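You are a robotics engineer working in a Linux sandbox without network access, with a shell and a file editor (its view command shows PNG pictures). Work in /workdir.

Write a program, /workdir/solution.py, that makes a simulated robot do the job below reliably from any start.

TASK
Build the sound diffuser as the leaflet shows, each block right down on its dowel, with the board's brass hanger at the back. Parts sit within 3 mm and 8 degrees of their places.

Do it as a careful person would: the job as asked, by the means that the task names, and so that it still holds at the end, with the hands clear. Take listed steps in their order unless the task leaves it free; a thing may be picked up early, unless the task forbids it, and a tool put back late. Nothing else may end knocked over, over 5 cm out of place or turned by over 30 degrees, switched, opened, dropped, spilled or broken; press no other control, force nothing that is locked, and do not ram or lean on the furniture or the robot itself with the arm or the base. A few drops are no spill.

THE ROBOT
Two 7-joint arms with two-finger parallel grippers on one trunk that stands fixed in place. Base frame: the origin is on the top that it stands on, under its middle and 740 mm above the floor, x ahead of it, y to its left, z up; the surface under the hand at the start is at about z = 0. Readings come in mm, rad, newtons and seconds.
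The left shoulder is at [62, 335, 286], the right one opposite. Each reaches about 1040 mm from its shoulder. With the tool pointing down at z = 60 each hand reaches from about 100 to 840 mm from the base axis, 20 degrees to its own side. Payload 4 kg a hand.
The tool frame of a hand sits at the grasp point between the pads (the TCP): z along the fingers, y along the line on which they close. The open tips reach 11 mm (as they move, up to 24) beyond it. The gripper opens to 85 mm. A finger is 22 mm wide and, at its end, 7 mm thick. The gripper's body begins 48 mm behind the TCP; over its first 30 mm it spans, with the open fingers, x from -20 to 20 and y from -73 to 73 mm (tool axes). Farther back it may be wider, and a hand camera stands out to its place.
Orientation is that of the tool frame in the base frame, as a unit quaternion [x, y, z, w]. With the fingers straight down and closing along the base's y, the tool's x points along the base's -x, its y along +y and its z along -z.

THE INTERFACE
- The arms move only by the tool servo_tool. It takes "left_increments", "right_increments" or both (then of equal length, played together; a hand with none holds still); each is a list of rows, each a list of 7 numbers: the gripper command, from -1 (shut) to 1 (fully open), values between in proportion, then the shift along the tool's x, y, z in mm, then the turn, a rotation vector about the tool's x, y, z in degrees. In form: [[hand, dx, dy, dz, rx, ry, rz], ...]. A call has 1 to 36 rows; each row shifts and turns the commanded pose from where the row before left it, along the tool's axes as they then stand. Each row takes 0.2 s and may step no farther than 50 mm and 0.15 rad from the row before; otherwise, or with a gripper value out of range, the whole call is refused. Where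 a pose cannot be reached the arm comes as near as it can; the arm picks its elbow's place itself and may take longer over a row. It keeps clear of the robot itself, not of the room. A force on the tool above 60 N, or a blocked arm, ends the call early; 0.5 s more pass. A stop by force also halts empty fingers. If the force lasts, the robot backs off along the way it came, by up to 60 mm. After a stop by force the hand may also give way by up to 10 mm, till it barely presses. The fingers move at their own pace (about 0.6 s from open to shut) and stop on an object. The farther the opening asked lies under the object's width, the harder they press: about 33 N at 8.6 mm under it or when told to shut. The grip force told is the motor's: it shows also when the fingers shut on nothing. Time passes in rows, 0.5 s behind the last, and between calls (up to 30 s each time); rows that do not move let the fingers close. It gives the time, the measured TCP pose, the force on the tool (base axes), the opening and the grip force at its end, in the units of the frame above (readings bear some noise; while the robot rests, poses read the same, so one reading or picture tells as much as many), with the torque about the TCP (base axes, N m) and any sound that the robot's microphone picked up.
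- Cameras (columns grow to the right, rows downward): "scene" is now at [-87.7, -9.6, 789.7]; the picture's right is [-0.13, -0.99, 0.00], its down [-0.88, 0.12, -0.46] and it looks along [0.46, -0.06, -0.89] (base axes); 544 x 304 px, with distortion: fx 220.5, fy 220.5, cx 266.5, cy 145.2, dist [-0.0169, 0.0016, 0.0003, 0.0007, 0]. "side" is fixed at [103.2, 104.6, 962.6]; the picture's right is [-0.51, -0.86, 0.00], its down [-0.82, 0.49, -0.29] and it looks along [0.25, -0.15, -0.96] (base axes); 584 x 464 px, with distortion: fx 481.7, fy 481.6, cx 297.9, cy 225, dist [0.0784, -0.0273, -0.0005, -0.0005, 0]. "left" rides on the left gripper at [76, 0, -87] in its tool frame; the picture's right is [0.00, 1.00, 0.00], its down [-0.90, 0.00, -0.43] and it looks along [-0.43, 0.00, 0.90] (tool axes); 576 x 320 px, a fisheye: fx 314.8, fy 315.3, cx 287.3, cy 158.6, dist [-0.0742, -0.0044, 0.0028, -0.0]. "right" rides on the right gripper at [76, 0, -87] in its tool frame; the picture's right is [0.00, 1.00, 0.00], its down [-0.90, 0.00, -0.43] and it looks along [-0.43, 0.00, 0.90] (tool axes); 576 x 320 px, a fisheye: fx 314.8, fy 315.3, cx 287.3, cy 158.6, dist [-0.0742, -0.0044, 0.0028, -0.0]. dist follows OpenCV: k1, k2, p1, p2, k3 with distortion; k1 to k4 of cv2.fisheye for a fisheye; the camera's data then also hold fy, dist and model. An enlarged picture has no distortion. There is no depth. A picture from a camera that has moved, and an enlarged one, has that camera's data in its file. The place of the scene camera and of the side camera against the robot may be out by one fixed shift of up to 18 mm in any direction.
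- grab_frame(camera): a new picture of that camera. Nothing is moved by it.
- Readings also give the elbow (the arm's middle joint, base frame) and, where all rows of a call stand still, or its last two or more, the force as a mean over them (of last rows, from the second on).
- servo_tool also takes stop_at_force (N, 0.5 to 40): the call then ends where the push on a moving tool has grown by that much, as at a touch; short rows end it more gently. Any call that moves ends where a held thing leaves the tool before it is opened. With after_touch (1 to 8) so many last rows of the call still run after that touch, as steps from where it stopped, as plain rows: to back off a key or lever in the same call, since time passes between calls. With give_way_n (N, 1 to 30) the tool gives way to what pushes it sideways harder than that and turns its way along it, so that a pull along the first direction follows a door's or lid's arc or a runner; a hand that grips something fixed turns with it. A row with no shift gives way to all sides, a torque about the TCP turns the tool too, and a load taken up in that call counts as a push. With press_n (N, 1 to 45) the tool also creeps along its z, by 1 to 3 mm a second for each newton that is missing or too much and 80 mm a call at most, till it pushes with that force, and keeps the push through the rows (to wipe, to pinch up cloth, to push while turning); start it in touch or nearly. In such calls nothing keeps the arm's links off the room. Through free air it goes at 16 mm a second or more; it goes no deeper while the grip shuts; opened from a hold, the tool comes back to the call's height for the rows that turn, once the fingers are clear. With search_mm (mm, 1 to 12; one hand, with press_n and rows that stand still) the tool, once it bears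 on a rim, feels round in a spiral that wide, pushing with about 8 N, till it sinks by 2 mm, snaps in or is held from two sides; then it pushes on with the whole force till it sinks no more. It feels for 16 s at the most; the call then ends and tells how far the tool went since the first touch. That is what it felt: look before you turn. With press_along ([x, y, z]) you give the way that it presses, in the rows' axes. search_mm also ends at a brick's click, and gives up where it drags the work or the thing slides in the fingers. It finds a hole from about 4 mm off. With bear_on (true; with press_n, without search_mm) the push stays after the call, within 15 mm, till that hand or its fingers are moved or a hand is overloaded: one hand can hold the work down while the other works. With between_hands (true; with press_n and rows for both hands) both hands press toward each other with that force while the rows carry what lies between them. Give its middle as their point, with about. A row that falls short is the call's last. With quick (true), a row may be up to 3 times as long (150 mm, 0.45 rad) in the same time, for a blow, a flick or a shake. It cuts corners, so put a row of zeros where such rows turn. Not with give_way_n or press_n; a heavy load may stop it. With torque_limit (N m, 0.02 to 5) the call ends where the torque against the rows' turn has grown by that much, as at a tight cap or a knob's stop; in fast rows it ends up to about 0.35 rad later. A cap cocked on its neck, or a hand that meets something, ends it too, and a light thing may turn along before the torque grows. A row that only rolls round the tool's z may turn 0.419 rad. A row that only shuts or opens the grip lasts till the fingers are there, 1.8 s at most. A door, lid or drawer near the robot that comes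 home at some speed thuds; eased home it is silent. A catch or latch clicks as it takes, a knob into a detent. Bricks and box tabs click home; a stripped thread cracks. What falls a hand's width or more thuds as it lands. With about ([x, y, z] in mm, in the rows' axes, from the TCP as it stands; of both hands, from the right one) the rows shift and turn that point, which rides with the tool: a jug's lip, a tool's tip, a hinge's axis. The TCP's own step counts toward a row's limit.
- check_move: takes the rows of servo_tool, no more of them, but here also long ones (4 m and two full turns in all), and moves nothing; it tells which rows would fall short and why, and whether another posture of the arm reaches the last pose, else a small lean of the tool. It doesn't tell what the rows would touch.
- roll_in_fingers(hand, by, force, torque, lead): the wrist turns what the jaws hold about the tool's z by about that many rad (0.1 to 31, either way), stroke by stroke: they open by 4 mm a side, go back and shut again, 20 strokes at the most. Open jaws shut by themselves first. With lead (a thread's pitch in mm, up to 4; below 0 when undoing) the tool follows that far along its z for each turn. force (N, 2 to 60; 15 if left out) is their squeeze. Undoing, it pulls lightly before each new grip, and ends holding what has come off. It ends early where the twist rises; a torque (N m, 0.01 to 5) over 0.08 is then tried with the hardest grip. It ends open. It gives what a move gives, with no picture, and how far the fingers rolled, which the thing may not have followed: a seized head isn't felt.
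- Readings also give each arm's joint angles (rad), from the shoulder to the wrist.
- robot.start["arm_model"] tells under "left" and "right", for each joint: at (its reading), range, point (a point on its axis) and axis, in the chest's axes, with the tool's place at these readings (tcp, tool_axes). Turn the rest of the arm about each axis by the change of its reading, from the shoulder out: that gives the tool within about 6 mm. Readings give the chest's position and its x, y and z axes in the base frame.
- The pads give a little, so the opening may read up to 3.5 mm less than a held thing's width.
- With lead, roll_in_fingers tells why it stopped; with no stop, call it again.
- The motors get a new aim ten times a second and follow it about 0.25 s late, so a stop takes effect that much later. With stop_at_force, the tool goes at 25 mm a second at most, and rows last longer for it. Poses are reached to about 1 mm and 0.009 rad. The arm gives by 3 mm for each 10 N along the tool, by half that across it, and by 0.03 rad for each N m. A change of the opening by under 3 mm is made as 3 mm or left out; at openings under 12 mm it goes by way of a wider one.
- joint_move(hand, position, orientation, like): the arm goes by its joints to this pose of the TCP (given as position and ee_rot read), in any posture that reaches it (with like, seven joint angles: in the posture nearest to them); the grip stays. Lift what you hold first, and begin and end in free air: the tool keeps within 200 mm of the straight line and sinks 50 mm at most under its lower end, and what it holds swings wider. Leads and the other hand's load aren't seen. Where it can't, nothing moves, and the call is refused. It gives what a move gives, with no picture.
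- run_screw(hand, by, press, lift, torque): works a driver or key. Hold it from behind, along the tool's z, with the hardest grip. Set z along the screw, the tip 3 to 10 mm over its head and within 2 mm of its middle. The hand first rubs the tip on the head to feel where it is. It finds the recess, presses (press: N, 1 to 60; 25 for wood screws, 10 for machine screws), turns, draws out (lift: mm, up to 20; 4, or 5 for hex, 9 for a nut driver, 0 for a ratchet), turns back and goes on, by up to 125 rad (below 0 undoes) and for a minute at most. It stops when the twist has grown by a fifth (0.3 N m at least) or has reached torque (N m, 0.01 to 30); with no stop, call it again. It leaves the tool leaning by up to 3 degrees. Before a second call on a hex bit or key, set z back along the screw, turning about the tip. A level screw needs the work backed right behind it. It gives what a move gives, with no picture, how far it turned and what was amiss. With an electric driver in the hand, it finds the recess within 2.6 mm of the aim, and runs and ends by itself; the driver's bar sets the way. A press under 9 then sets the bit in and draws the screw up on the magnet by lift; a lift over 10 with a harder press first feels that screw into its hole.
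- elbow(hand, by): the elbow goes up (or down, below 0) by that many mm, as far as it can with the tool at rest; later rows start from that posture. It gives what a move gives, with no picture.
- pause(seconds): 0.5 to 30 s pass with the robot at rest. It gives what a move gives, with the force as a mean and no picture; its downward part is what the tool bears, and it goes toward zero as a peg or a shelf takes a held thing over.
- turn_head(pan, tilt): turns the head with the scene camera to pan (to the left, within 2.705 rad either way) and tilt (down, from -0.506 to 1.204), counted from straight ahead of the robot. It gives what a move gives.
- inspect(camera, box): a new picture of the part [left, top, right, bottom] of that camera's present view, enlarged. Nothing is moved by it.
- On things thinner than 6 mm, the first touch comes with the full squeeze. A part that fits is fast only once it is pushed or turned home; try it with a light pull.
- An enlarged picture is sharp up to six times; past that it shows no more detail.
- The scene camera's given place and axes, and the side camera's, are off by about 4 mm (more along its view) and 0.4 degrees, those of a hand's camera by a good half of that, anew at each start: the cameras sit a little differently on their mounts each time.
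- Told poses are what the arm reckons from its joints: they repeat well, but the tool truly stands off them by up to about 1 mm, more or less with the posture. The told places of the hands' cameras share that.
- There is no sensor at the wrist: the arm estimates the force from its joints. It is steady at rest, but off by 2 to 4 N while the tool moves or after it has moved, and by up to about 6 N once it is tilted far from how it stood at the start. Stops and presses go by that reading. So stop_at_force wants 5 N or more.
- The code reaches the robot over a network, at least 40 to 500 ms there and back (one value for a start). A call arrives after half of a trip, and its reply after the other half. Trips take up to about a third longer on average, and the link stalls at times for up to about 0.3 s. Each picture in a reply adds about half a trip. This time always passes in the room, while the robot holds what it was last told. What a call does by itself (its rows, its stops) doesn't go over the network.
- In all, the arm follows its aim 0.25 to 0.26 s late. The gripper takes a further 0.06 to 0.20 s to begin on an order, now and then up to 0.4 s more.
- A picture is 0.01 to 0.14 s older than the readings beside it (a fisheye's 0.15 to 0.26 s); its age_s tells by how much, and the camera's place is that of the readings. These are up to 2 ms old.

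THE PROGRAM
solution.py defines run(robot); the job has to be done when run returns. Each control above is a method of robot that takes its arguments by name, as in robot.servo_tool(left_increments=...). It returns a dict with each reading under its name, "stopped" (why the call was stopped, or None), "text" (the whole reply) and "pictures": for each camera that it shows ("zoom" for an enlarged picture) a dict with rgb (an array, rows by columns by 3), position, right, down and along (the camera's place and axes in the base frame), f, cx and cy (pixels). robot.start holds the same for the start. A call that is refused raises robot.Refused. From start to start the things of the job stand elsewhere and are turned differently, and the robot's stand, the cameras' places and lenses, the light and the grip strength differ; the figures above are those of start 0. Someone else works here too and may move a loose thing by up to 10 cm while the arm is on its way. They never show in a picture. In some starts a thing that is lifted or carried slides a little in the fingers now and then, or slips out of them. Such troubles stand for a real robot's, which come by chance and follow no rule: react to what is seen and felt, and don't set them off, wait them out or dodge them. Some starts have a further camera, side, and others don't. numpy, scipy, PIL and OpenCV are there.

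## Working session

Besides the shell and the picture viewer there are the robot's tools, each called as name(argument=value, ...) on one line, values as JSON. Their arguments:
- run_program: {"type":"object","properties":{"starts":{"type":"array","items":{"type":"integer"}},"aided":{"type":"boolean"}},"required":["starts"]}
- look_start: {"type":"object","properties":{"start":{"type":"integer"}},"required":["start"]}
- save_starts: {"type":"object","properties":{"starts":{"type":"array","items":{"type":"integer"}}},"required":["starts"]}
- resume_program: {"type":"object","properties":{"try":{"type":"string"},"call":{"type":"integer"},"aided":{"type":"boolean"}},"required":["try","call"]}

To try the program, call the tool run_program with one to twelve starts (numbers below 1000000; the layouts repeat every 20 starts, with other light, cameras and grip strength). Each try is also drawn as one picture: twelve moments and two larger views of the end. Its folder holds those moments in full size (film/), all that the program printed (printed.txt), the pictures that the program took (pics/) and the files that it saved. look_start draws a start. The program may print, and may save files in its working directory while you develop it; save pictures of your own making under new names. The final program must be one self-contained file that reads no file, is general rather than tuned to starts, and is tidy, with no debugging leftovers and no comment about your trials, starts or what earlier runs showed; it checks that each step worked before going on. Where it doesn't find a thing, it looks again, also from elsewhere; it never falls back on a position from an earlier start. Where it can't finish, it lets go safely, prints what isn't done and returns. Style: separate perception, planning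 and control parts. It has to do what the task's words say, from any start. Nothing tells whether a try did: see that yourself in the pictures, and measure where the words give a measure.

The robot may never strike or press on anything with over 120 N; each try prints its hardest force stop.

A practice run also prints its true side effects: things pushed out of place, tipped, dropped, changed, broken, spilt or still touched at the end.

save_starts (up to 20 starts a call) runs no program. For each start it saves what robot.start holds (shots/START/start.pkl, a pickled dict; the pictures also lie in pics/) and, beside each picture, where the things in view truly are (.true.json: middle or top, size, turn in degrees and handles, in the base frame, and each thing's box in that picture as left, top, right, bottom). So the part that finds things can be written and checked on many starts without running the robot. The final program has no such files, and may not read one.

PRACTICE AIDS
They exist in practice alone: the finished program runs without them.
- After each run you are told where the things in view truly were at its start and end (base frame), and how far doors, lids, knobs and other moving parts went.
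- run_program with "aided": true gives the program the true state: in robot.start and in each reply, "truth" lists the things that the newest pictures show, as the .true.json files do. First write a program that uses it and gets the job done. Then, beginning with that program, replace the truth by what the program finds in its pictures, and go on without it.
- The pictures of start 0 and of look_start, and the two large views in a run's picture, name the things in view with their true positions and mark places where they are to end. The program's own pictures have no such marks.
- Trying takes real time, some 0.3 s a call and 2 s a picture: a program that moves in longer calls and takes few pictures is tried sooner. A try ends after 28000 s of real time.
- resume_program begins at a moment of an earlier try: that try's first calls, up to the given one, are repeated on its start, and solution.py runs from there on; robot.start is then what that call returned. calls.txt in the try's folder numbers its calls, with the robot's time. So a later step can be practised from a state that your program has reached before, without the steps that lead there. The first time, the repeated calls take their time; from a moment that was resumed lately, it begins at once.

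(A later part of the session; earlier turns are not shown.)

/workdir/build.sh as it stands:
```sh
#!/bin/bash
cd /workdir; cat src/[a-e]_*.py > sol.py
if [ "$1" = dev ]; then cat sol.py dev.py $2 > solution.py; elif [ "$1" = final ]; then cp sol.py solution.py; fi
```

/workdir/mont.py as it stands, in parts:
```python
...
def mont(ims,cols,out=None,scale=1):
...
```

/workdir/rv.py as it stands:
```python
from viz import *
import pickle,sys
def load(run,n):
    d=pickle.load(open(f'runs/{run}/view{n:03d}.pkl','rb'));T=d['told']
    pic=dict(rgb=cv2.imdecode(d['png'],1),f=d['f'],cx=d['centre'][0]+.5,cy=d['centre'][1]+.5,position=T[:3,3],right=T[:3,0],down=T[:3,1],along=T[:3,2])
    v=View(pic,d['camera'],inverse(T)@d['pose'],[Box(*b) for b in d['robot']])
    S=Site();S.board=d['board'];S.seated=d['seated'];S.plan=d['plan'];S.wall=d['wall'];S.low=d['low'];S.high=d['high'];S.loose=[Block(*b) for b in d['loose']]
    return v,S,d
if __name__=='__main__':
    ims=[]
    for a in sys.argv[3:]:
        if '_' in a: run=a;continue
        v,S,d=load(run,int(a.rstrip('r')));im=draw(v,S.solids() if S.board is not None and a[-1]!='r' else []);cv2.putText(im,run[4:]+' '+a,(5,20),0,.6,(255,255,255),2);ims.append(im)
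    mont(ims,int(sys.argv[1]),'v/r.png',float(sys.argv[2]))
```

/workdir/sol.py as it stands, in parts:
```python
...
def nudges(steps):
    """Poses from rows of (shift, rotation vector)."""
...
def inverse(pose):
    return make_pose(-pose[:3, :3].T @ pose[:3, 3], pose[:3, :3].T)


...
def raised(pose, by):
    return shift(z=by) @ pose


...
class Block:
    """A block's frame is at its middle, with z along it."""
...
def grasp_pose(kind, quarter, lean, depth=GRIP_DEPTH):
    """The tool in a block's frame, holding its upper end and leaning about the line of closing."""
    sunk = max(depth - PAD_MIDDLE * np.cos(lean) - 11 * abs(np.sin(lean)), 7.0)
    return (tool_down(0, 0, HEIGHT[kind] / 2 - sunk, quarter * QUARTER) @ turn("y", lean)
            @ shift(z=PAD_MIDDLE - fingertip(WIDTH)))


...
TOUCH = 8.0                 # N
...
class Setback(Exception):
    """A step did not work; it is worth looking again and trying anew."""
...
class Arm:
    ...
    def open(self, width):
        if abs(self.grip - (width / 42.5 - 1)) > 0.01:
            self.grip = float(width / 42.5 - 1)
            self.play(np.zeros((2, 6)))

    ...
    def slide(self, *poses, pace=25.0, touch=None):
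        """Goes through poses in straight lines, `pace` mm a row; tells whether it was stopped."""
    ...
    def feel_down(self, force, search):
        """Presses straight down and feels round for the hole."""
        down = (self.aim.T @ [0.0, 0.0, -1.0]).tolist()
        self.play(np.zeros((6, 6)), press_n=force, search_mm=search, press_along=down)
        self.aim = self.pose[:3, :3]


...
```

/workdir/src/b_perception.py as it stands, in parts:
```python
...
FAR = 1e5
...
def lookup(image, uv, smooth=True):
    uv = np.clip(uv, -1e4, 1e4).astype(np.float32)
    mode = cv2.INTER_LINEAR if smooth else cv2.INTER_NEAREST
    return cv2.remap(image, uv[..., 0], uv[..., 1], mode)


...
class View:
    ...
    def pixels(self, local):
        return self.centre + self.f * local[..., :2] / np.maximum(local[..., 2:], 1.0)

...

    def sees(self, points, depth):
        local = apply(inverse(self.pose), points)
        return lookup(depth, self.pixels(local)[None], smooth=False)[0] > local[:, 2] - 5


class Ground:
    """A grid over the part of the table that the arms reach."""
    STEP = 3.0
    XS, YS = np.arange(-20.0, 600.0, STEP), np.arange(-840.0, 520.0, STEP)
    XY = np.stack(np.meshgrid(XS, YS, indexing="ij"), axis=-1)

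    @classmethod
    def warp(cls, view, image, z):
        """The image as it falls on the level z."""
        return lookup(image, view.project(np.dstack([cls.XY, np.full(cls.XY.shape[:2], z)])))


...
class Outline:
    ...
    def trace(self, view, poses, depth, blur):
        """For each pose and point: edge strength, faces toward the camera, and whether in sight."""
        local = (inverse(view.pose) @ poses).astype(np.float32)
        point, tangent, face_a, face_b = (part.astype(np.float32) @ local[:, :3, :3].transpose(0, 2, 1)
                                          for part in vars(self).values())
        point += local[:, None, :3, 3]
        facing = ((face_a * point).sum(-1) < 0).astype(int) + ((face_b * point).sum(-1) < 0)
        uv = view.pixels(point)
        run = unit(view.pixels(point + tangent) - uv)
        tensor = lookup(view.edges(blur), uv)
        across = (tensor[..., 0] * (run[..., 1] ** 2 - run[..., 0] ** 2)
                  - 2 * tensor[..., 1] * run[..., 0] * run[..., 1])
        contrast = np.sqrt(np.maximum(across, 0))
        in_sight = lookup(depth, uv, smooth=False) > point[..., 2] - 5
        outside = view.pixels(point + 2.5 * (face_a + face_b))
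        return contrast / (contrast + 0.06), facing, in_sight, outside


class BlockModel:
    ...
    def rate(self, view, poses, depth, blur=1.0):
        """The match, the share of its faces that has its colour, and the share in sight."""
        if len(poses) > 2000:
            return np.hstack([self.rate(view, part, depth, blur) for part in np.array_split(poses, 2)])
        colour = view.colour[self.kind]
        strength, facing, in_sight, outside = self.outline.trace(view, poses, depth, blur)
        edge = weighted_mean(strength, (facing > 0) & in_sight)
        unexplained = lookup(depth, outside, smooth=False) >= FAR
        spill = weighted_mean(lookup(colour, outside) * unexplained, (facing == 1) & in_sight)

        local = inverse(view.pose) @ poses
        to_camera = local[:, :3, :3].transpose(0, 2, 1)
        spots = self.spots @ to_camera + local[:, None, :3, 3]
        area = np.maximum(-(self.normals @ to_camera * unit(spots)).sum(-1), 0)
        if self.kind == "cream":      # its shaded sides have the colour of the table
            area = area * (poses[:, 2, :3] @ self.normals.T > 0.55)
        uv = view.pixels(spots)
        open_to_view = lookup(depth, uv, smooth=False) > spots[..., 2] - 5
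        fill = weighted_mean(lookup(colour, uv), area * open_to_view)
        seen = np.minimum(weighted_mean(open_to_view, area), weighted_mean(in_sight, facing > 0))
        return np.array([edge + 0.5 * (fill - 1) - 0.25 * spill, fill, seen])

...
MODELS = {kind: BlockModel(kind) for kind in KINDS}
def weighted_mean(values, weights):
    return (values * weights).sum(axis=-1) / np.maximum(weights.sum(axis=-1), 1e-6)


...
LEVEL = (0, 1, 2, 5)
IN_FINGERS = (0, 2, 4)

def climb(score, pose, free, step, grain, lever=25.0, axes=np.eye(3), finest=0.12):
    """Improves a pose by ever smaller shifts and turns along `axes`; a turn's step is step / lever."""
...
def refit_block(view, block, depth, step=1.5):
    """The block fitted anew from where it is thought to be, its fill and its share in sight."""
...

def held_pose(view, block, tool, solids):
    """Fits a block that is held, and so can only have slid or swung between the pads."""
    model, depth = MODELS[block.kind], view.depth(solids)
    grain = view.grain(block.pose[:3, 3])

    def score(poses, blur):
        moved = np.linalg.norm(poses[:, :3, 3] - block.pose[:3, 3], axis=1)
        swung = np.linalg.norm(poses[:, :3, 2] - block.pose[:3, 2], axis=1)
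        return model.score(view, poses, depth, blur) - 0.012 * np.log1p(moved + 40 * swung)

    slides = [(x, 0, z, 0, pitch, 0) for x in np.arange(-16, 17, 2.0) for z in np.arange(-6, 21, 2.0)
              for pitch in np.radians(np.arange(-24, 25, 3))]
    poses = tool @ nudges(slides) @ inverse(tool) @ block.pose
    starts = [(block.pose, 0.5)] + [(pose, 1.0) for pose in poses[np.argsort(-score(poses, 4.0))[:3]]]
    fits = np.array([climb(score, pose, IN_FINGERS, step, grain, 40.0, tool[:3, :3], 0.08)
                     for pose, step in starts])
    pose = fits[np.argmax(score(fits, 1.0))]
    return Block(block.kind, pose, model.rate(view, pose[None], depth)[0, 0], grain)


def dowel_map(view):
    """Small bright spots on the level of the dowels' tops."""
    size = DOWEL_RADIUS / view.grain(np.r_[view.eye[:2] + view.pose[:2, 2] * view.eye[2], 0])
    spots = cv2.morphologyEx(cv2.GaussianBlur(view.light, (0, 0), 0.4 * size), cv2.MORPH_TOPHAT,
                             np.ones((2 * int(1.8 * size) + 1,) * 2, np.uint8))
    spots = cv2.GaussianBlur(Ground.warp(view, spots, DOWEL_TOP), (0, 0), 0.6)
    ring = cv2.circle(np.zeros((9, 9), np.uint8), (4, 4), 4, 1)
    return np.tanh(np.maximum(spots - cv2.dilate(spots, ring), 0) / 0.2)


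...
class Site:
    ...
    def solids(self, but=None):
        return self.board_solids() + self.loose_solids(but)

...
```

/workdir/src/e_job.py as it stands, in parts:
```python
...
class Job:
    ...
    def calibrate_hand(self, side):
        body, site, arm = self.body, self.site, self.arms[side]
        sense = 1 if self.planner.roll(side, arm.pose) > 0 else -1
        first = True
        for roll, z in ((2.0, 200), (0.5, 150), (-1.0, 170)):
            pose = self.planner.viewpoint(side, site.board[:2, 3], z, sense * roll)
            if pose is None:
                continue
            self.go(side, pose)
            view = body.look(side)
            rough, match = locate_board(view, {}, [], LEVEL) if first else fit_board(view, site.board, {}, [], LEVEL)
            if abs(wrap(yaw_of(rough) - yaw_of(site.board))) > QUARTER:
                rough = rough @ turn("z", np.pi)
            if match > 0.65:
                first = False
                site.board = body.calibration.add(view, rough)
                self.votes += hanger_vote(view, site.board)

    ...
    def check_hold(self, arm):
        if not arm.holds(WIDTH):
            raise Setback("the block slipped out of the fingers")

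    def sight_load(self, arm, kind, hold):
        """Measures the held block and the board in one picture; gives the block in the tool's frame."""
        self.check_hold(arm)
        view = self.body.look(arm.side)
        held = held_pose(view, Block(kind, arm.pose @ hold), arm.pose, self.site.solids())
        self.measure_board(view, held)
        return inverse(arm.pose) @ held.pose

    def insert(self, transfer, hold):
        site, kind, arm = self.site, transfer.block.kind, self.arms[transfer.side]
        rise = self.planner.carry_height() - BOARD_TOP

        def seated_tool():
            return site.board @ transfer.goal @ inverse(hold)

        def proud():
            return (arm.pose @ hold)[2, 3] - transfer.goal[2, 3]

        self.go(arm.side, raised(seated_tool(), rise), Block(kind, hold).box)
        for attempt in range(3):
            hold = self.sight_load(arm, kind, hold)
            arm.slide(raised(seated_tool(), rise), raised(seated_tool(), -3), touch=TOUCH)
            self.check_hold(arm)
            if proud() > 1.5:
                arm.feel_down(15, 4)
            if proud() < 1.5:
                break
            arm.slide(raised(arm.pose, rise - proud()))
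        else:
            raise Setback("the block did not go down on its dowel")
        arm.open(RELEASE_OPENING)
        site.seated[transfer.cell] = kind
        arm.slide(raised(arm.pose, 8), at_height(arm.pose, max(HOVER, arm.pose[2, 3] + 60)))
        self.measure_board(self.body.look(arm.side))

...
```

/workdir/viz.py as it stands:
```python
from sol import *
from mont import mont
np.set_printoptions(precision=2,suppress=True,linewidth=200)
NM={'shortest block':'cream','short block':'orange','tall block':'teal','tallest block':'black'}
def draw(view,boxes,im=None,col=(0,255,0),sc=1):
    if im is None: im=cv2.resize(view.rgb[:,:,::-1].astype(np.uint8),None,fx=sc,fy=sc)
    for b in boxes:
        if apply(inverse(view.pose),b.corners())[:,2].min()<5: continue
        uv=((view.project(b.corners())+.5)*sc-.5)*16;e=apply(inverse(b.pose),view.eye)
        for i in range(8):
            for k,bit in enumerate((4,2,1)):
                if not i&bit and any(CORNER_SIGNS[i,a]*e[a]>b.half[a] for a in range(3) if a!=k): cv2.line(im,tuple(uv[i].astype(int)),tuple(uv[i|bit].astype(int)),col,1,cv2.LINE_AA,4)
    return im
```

View /workdir/v/r.png

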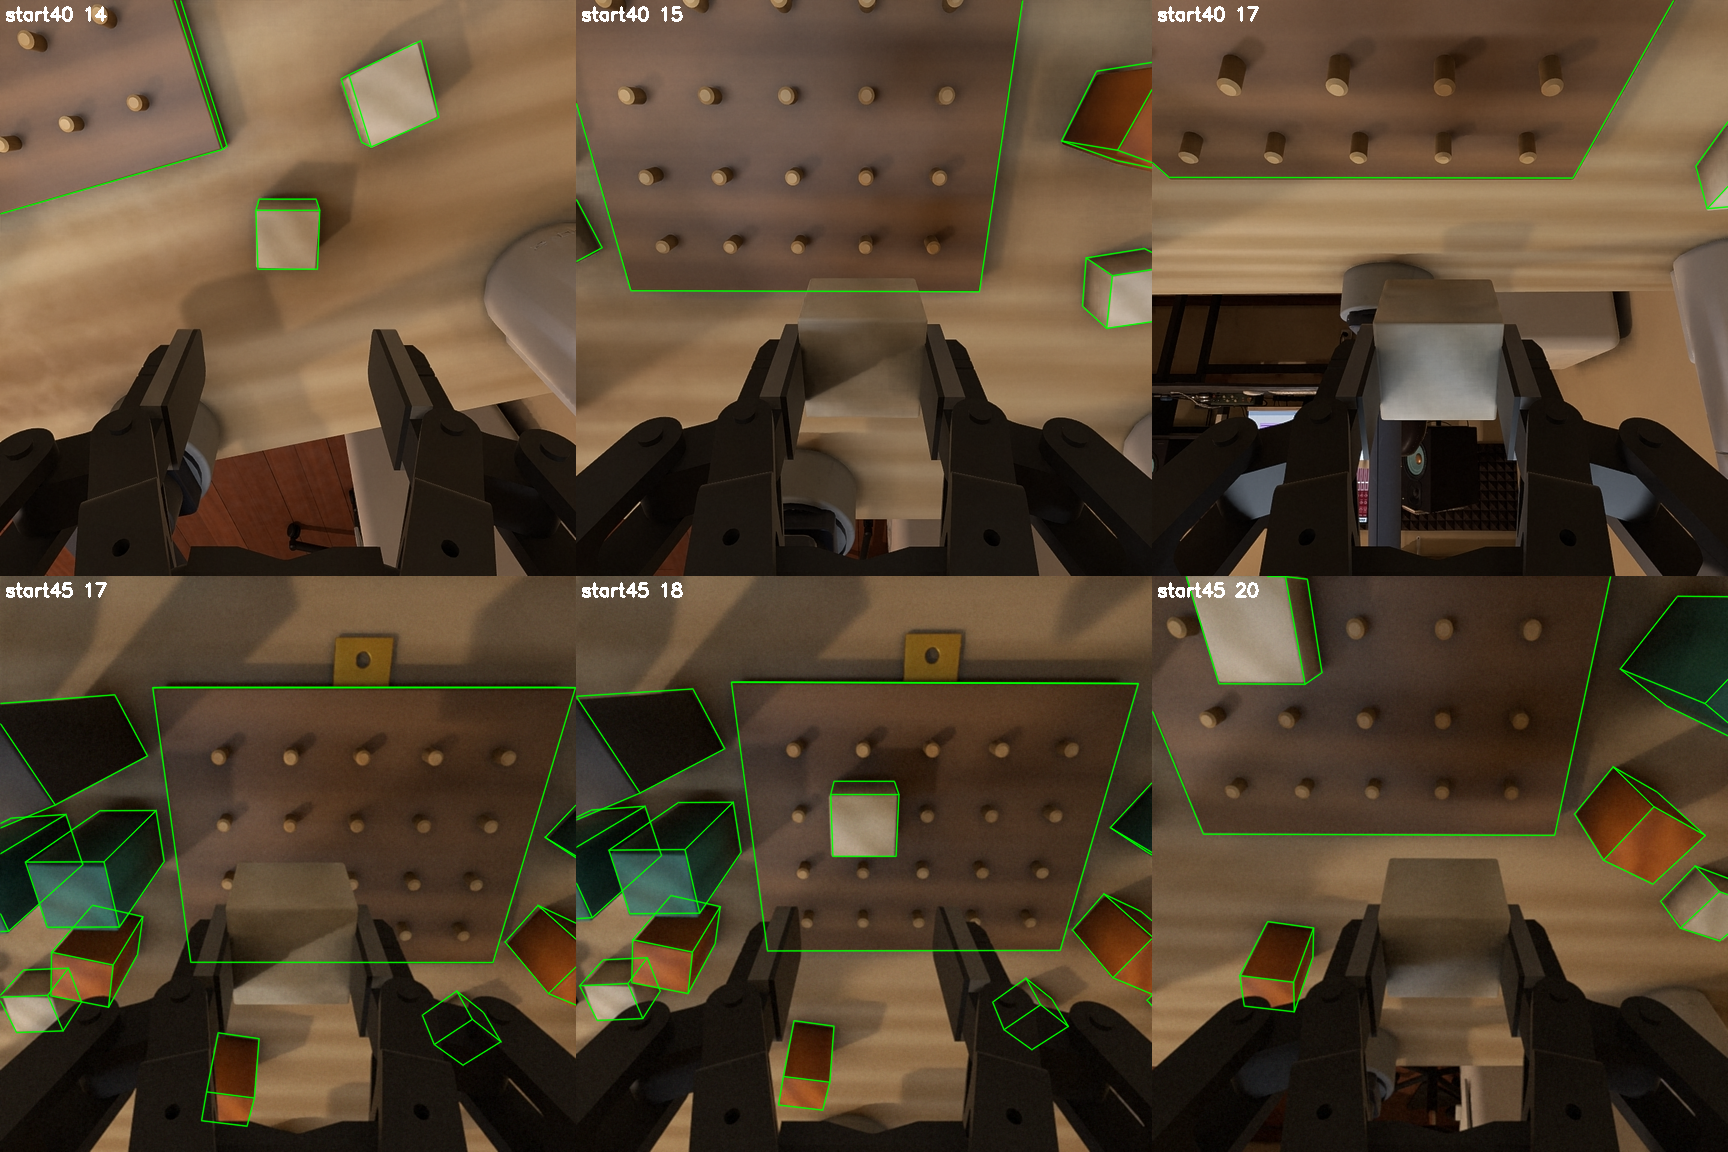

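```bash
cd /workdir && python - <<'E'
s=open('src/b_perception.py').read()
a=s.index('def held_pose');b=s.index('def dowel_map')
s=s[:a]+'''def held_pose(view, block, tool):
    """Fits a block that is held, and so can only have slid or swung between the pads."""
    outline, depth = MODELS[block.kind].outline, view.depth([])
    grain = view.grain(block.pose[:3, 3])

    def match(poses, blur):
        strength, facing, in_sight, _ = outline.trace(view, poses, depth, blur)
        return weighted_mean(np.sqrt(strength), (facing > 0) & in_sight)

    def score(poses, blur):
        moved = np.linalg.norm(poses[:, :3, 3] - block.pose[:3, 3], axis=1)
        swung = np.linalg.norm(poses[:, :3, 2] - block.pose[:3, 2], axis=1)
        return match(poses, blur) - 0.015 * (np.log1p(moved) + np.log1p(100 * swung))

    slides = [(x, 0, z, 0, pitch, 0) for x in np.arange(-12, 13, 1.5) for z in np.arange(-6, 17, 1.5)
              for pitch in np.radians(np.arange(-18, 19, 3))]
    poses = tool @ nudges(slides) @ inverse(tool) @ block.pose
    starts = [(block.pose, 0.4)] + [(pose, 0.8) for pose in poses[np.argsort(-score(poses, 2.0))[:4]]]
    fits = np.array([climb(score, pose, IN_FINGERS, step, grain, 40.0, tool[:3, :3], 0.08)
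                     for pose, step in starts])
    pose = fits[np.argmax(score(fits, 1.0) + score(fits, 2.0))]
    return Block(block.kind, pose, match(pose[None], 1.0)[0], grain)


'''+s[b:]
open('src/b_perception.py','w').write(s)
s=open('src/e_job.py').read()
s=s.replace("arm.pose, self.site.solids())\n        self.measure","arm.pose)\n        self.measure")
open('src/e_job.py','w').write(s)
E
./build.sh dev; cat > t_held.py <<'E'
from rv import *
ims=[]
for run,n,lean in [('008_start40',15,0),('008_start40',16,0),('008_start40',17,0),('008_start45',17,0),('008_start45',20,-10),('008_start45',21,-10)]:
    v,S,d=load(run,n);T=d['tools'][v.camera];b=Block('cream',T@inverse(grasp_pose('cream',0,np.radians(lean))))
    h=held_pose(v,b,T);e=inverse(b.pose)@h.pose;print(h.match,e[:3,3],np.degrees(Rotation.from_matrix(e[:3,:3]).as_rotvec()))
    im=draw(v,[h.box],sc=2);im[cv2.resize(v.depth([]),None,fx=2,fy=2,interpolation=0)<FAR,0]+=60;ims.append(im[480:1000,300:850])
mont(ims,3,'v/r.png')
E
python t_held.py; python - <<'E'
from rv import *
v,S,d=load('008_start45',19)
for b in list(S.loose):
    dep=v.depth(S.solids(but=b));r=MODELS[b.kind].rate(v,b.pose[None],dep)[:,0]
    if r[2]>.3: f=refit_block(v,b,dep);print(b.kind,b.xy,r,np.array([f[0].match,f[1],f[2]]),f[0].xy)
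cv2.imwrite('v/r2.png',draw(v,S.solids(),sc=1.5))
E
```

```text
0.6355756240022529 [-0.56  0.   -5.26] [ 0.   -0.57  0.  ]
0.7562768407964218 [-0.63  0.   -3.46] [ 0. -0.  0.]
0.825538889261156 [-0.82 -0.   -3.03] [0.   0.07 0.  ]
0.778761253885565 [0.33 0.   0.53] [-0.   -0.47 -0.  ]
0.830329437267776 [-0.15  0.    0.43] [ 0.  0. -0.]
0.8208516639494324 [-0.18  0.    0.48] [-0. -0.  0.]
black [452.64  96.23] [-0.5   0.    0.58] [-0.5   0.    0.55] [449.44  97.93]
orange [ 304.6  -215.58] [0.6  0.98 1.  ] [0.65 0.98 1.  ] [ 303.92 -215.41]
orange [ 326.17 -307.56] [0.37 1.   0.58] [0.7  0.99 0.62] [ 327.16 -307.93]
cream [ 217.08 -163.24] [0.74 0.99 1.  ] [0.74 0.99 1.  ] [ 217.08 -163.24]
cream [ 226.77 -302.71] [0.59 1.   0.56] [0.67 1.   0.67] [ 226.91 -301.21]
black [449.67 190.67] [-0.5   0.    0.81] [-0.5   0.    0.76] [443.67 186.17]
teal [382.99 150.99] [-0.5   0.    0.49] [-0.5   0.    0.38] [352.58 166.67]
```

View /workdir/v/r.png

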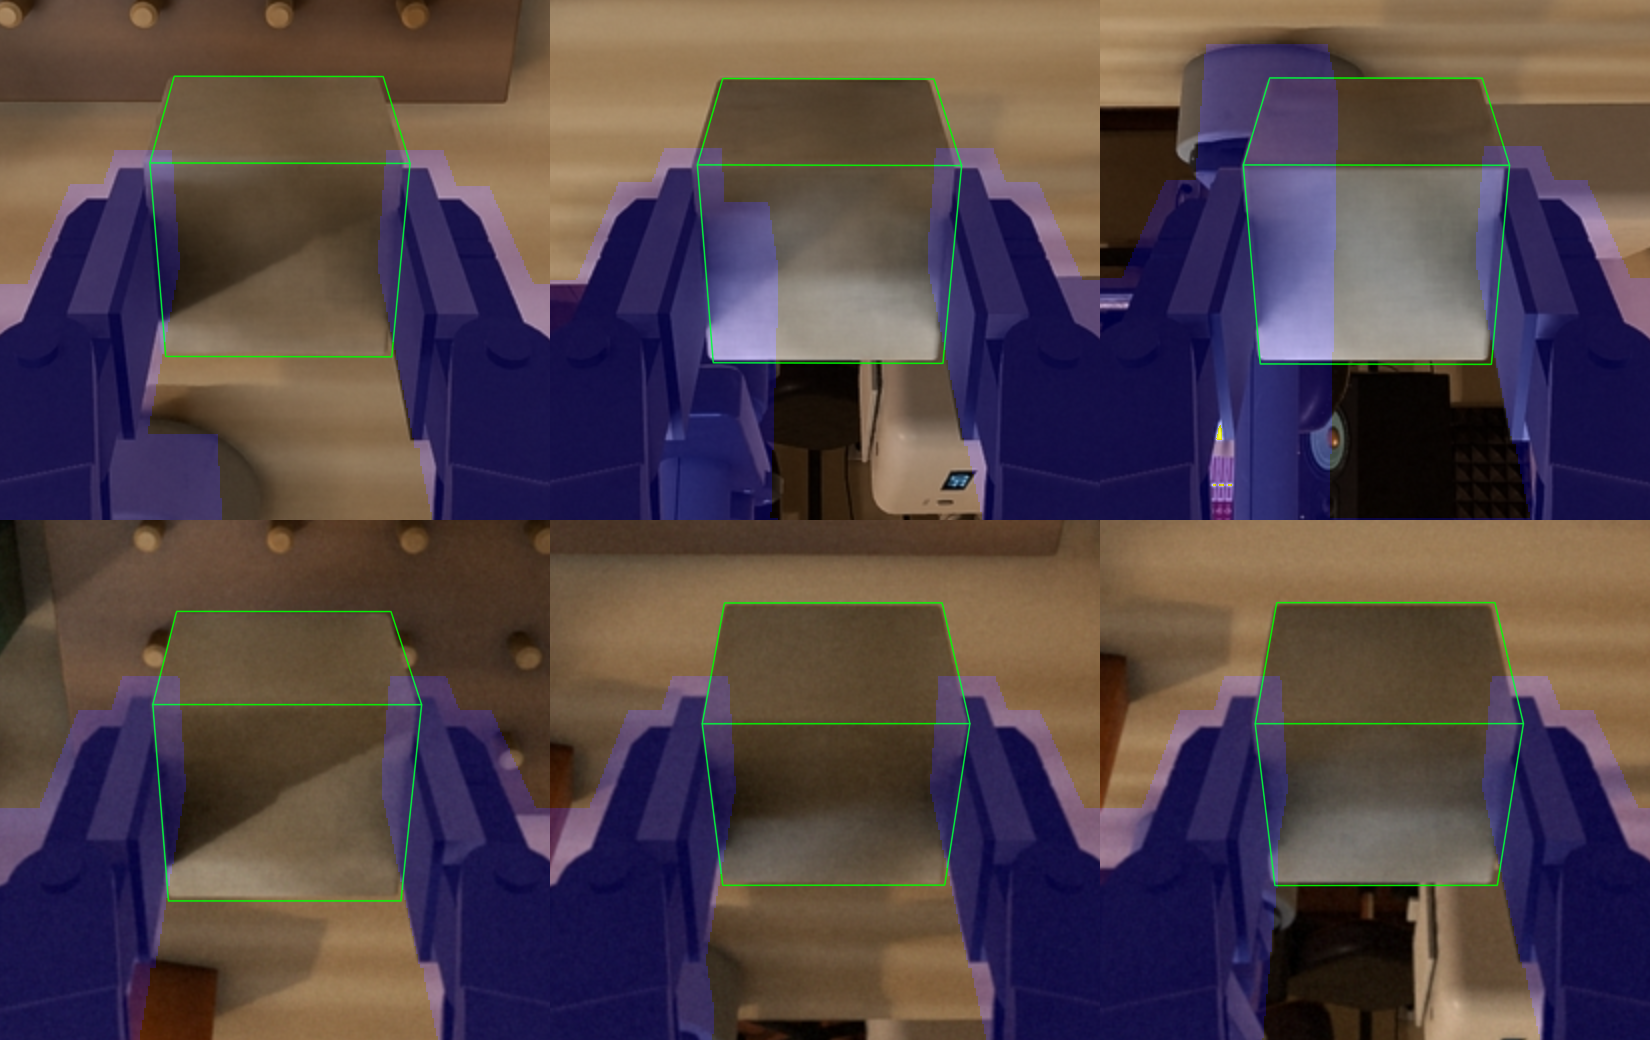

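View /workdir/v/r2.png

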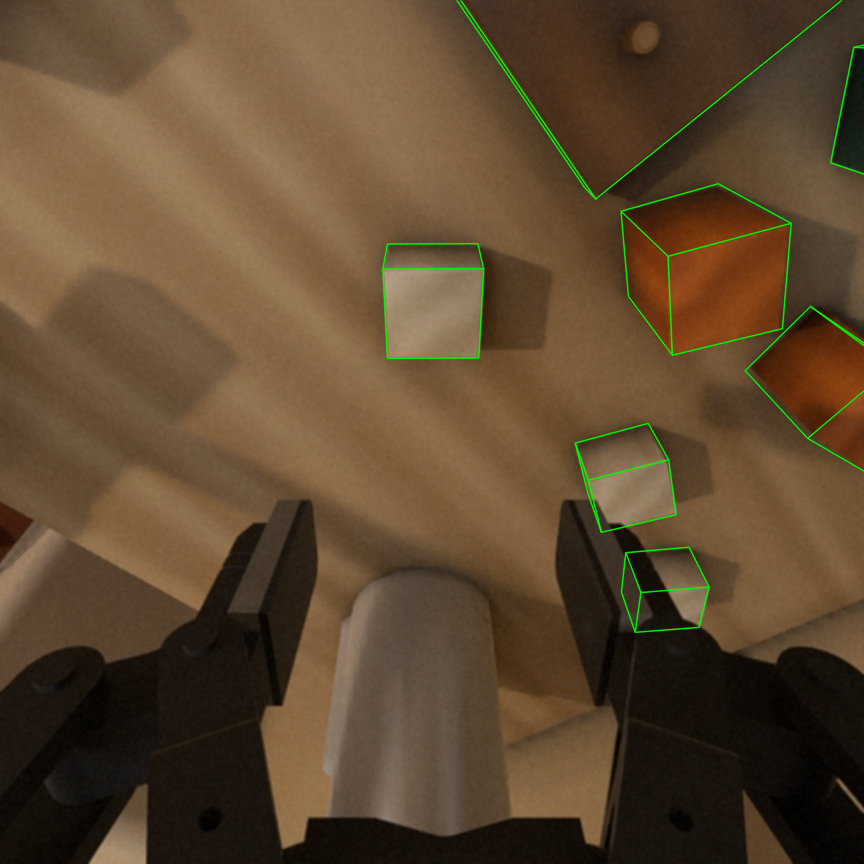

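```bash
cd /workdir && python - <<'E'
s=open('src/b_perception.py').read()
a=s.index('    def sees(');b=s.index('class Ground')
s=s[:a]+'''    def sees(self, local, depth):
        """Which points, given in the camera's frame, nothing in the depth picture hides."""
        return lookup(depth, self.pixels(local), smooth=False) > np.maximum(local[..., 2] - 5, 1)


'''+s[b:]
s=s.replace("in_sight = lookup(depth, uv, smooth=False) > point[..., 2] - 5","in_sight = view.sees(point, depth)")
s=s.replace("open_to_view = lookup(depth, uv, smooth=False) > spots[..., 2] - 5","open_to_view = view.sees(spots, depth)")
s=s.replace("IN_FINGERS = (0, 2, 4)","IN_FINGERS = (0, 1, 2, 4)")
open('src/b_perception.py','w').write(s)
E
./build.sh dev; python t_held.py; python - <<'E'
from rv import *
for r,n in(('008_start40',15),('008_start45',17),('008_start45',20)):
    v,S,d=load(r,n);print(d['tools'][v.camera][:3,3],[t for t in d['truth'] if t['centre'][2]>100],(inverse(v.told)@v.pose)[:3,3])
E
```

```text
0.7566187419760871 [ 0.7   0.97 -4.23] [ 0.    1.04 -0.  ]
0.8449099402171035 [-0.44  1.16 -3.17] [ 0. -0.  0.]
0.8683981167063158 [-0.66  0.58 -2.85] [ 0. -0.  0.]
0.8075512399052506 [-0.18  0.58 -0.3 ] [-0. -0. -0.]
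0.8334302329141248 [-0.21  0.17  0.34] [ 0.  0. -0.]
0.8565752588853499 [-0.25  0.4   0.4 ] [-0. -0.  0.]
[248.4 -59.7 153.7] [{'name': 'shortest block', 'centre': [249.0, -59.0, 131.0], 'size': [38.0, 38.0, 30.0], 'yaw': 89.0, 'tilt': 0, 'foot_top_z': [115.0, 146.0]}] [-0.26  0.18  1.86]
[406.7 -18.3 155.5] [{'name': 'shortest block', 'centre': [407.0, -18.0, 137.0], 'size': [38.0, 38.0, 30.0], 'yaw': 90.0, 'tilt': 0, 'foot_top_z': [122.0, 152.0]}] [-1.94 -0.61 -1.53]
[327.4 -97.6 155.5] [{'name': 'shortest block', 'centre': [325.0, -97.0, 135.0], 'size': [38.0, 38.0, 30.0], 'yaw': 0.0, 'tilt': 0, 'foot_top_z': [120.0, 151.0]}] [-1.94 -0.61 -1.53]
```

```bash
cd /workdir && python - <<'E'
s=open('src/e_job.py').read()
a=s.index('        for attempt in range(3):\n            hold = self.sight');b=s.index('        else:\n            raise Setback("the block did not go down')
s=s[:a]+'''        for attempt in range(5):
            hold = self.sight_load(arm, kind, hold)
            if attempt and proud() > 1.5:
                arm.slide(raised(arm.pose, 6))
            if proud() > 1.5:
                arm.slide(raised(seated_tool(), proud()), raised(seated_tool(), -3), touch=TOUCH)
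            if attempt % 2 and proud() > 1.5:
                arm.feel_down(15, 4)
            self.check_hold(arm)
            if proud() <= 1.5:
                break
'''+s[b:]
open('src/e_job.py','w').write(s)
E
sed -i "/_os.makedirs/d" dev.py; ./build.sh dev; free -m; nproc
```

```text
               total        used        free      shared  buff/cache   available
Mem:            3984         349        3480          13         373        3635
Swap:              0           0           0
2
```

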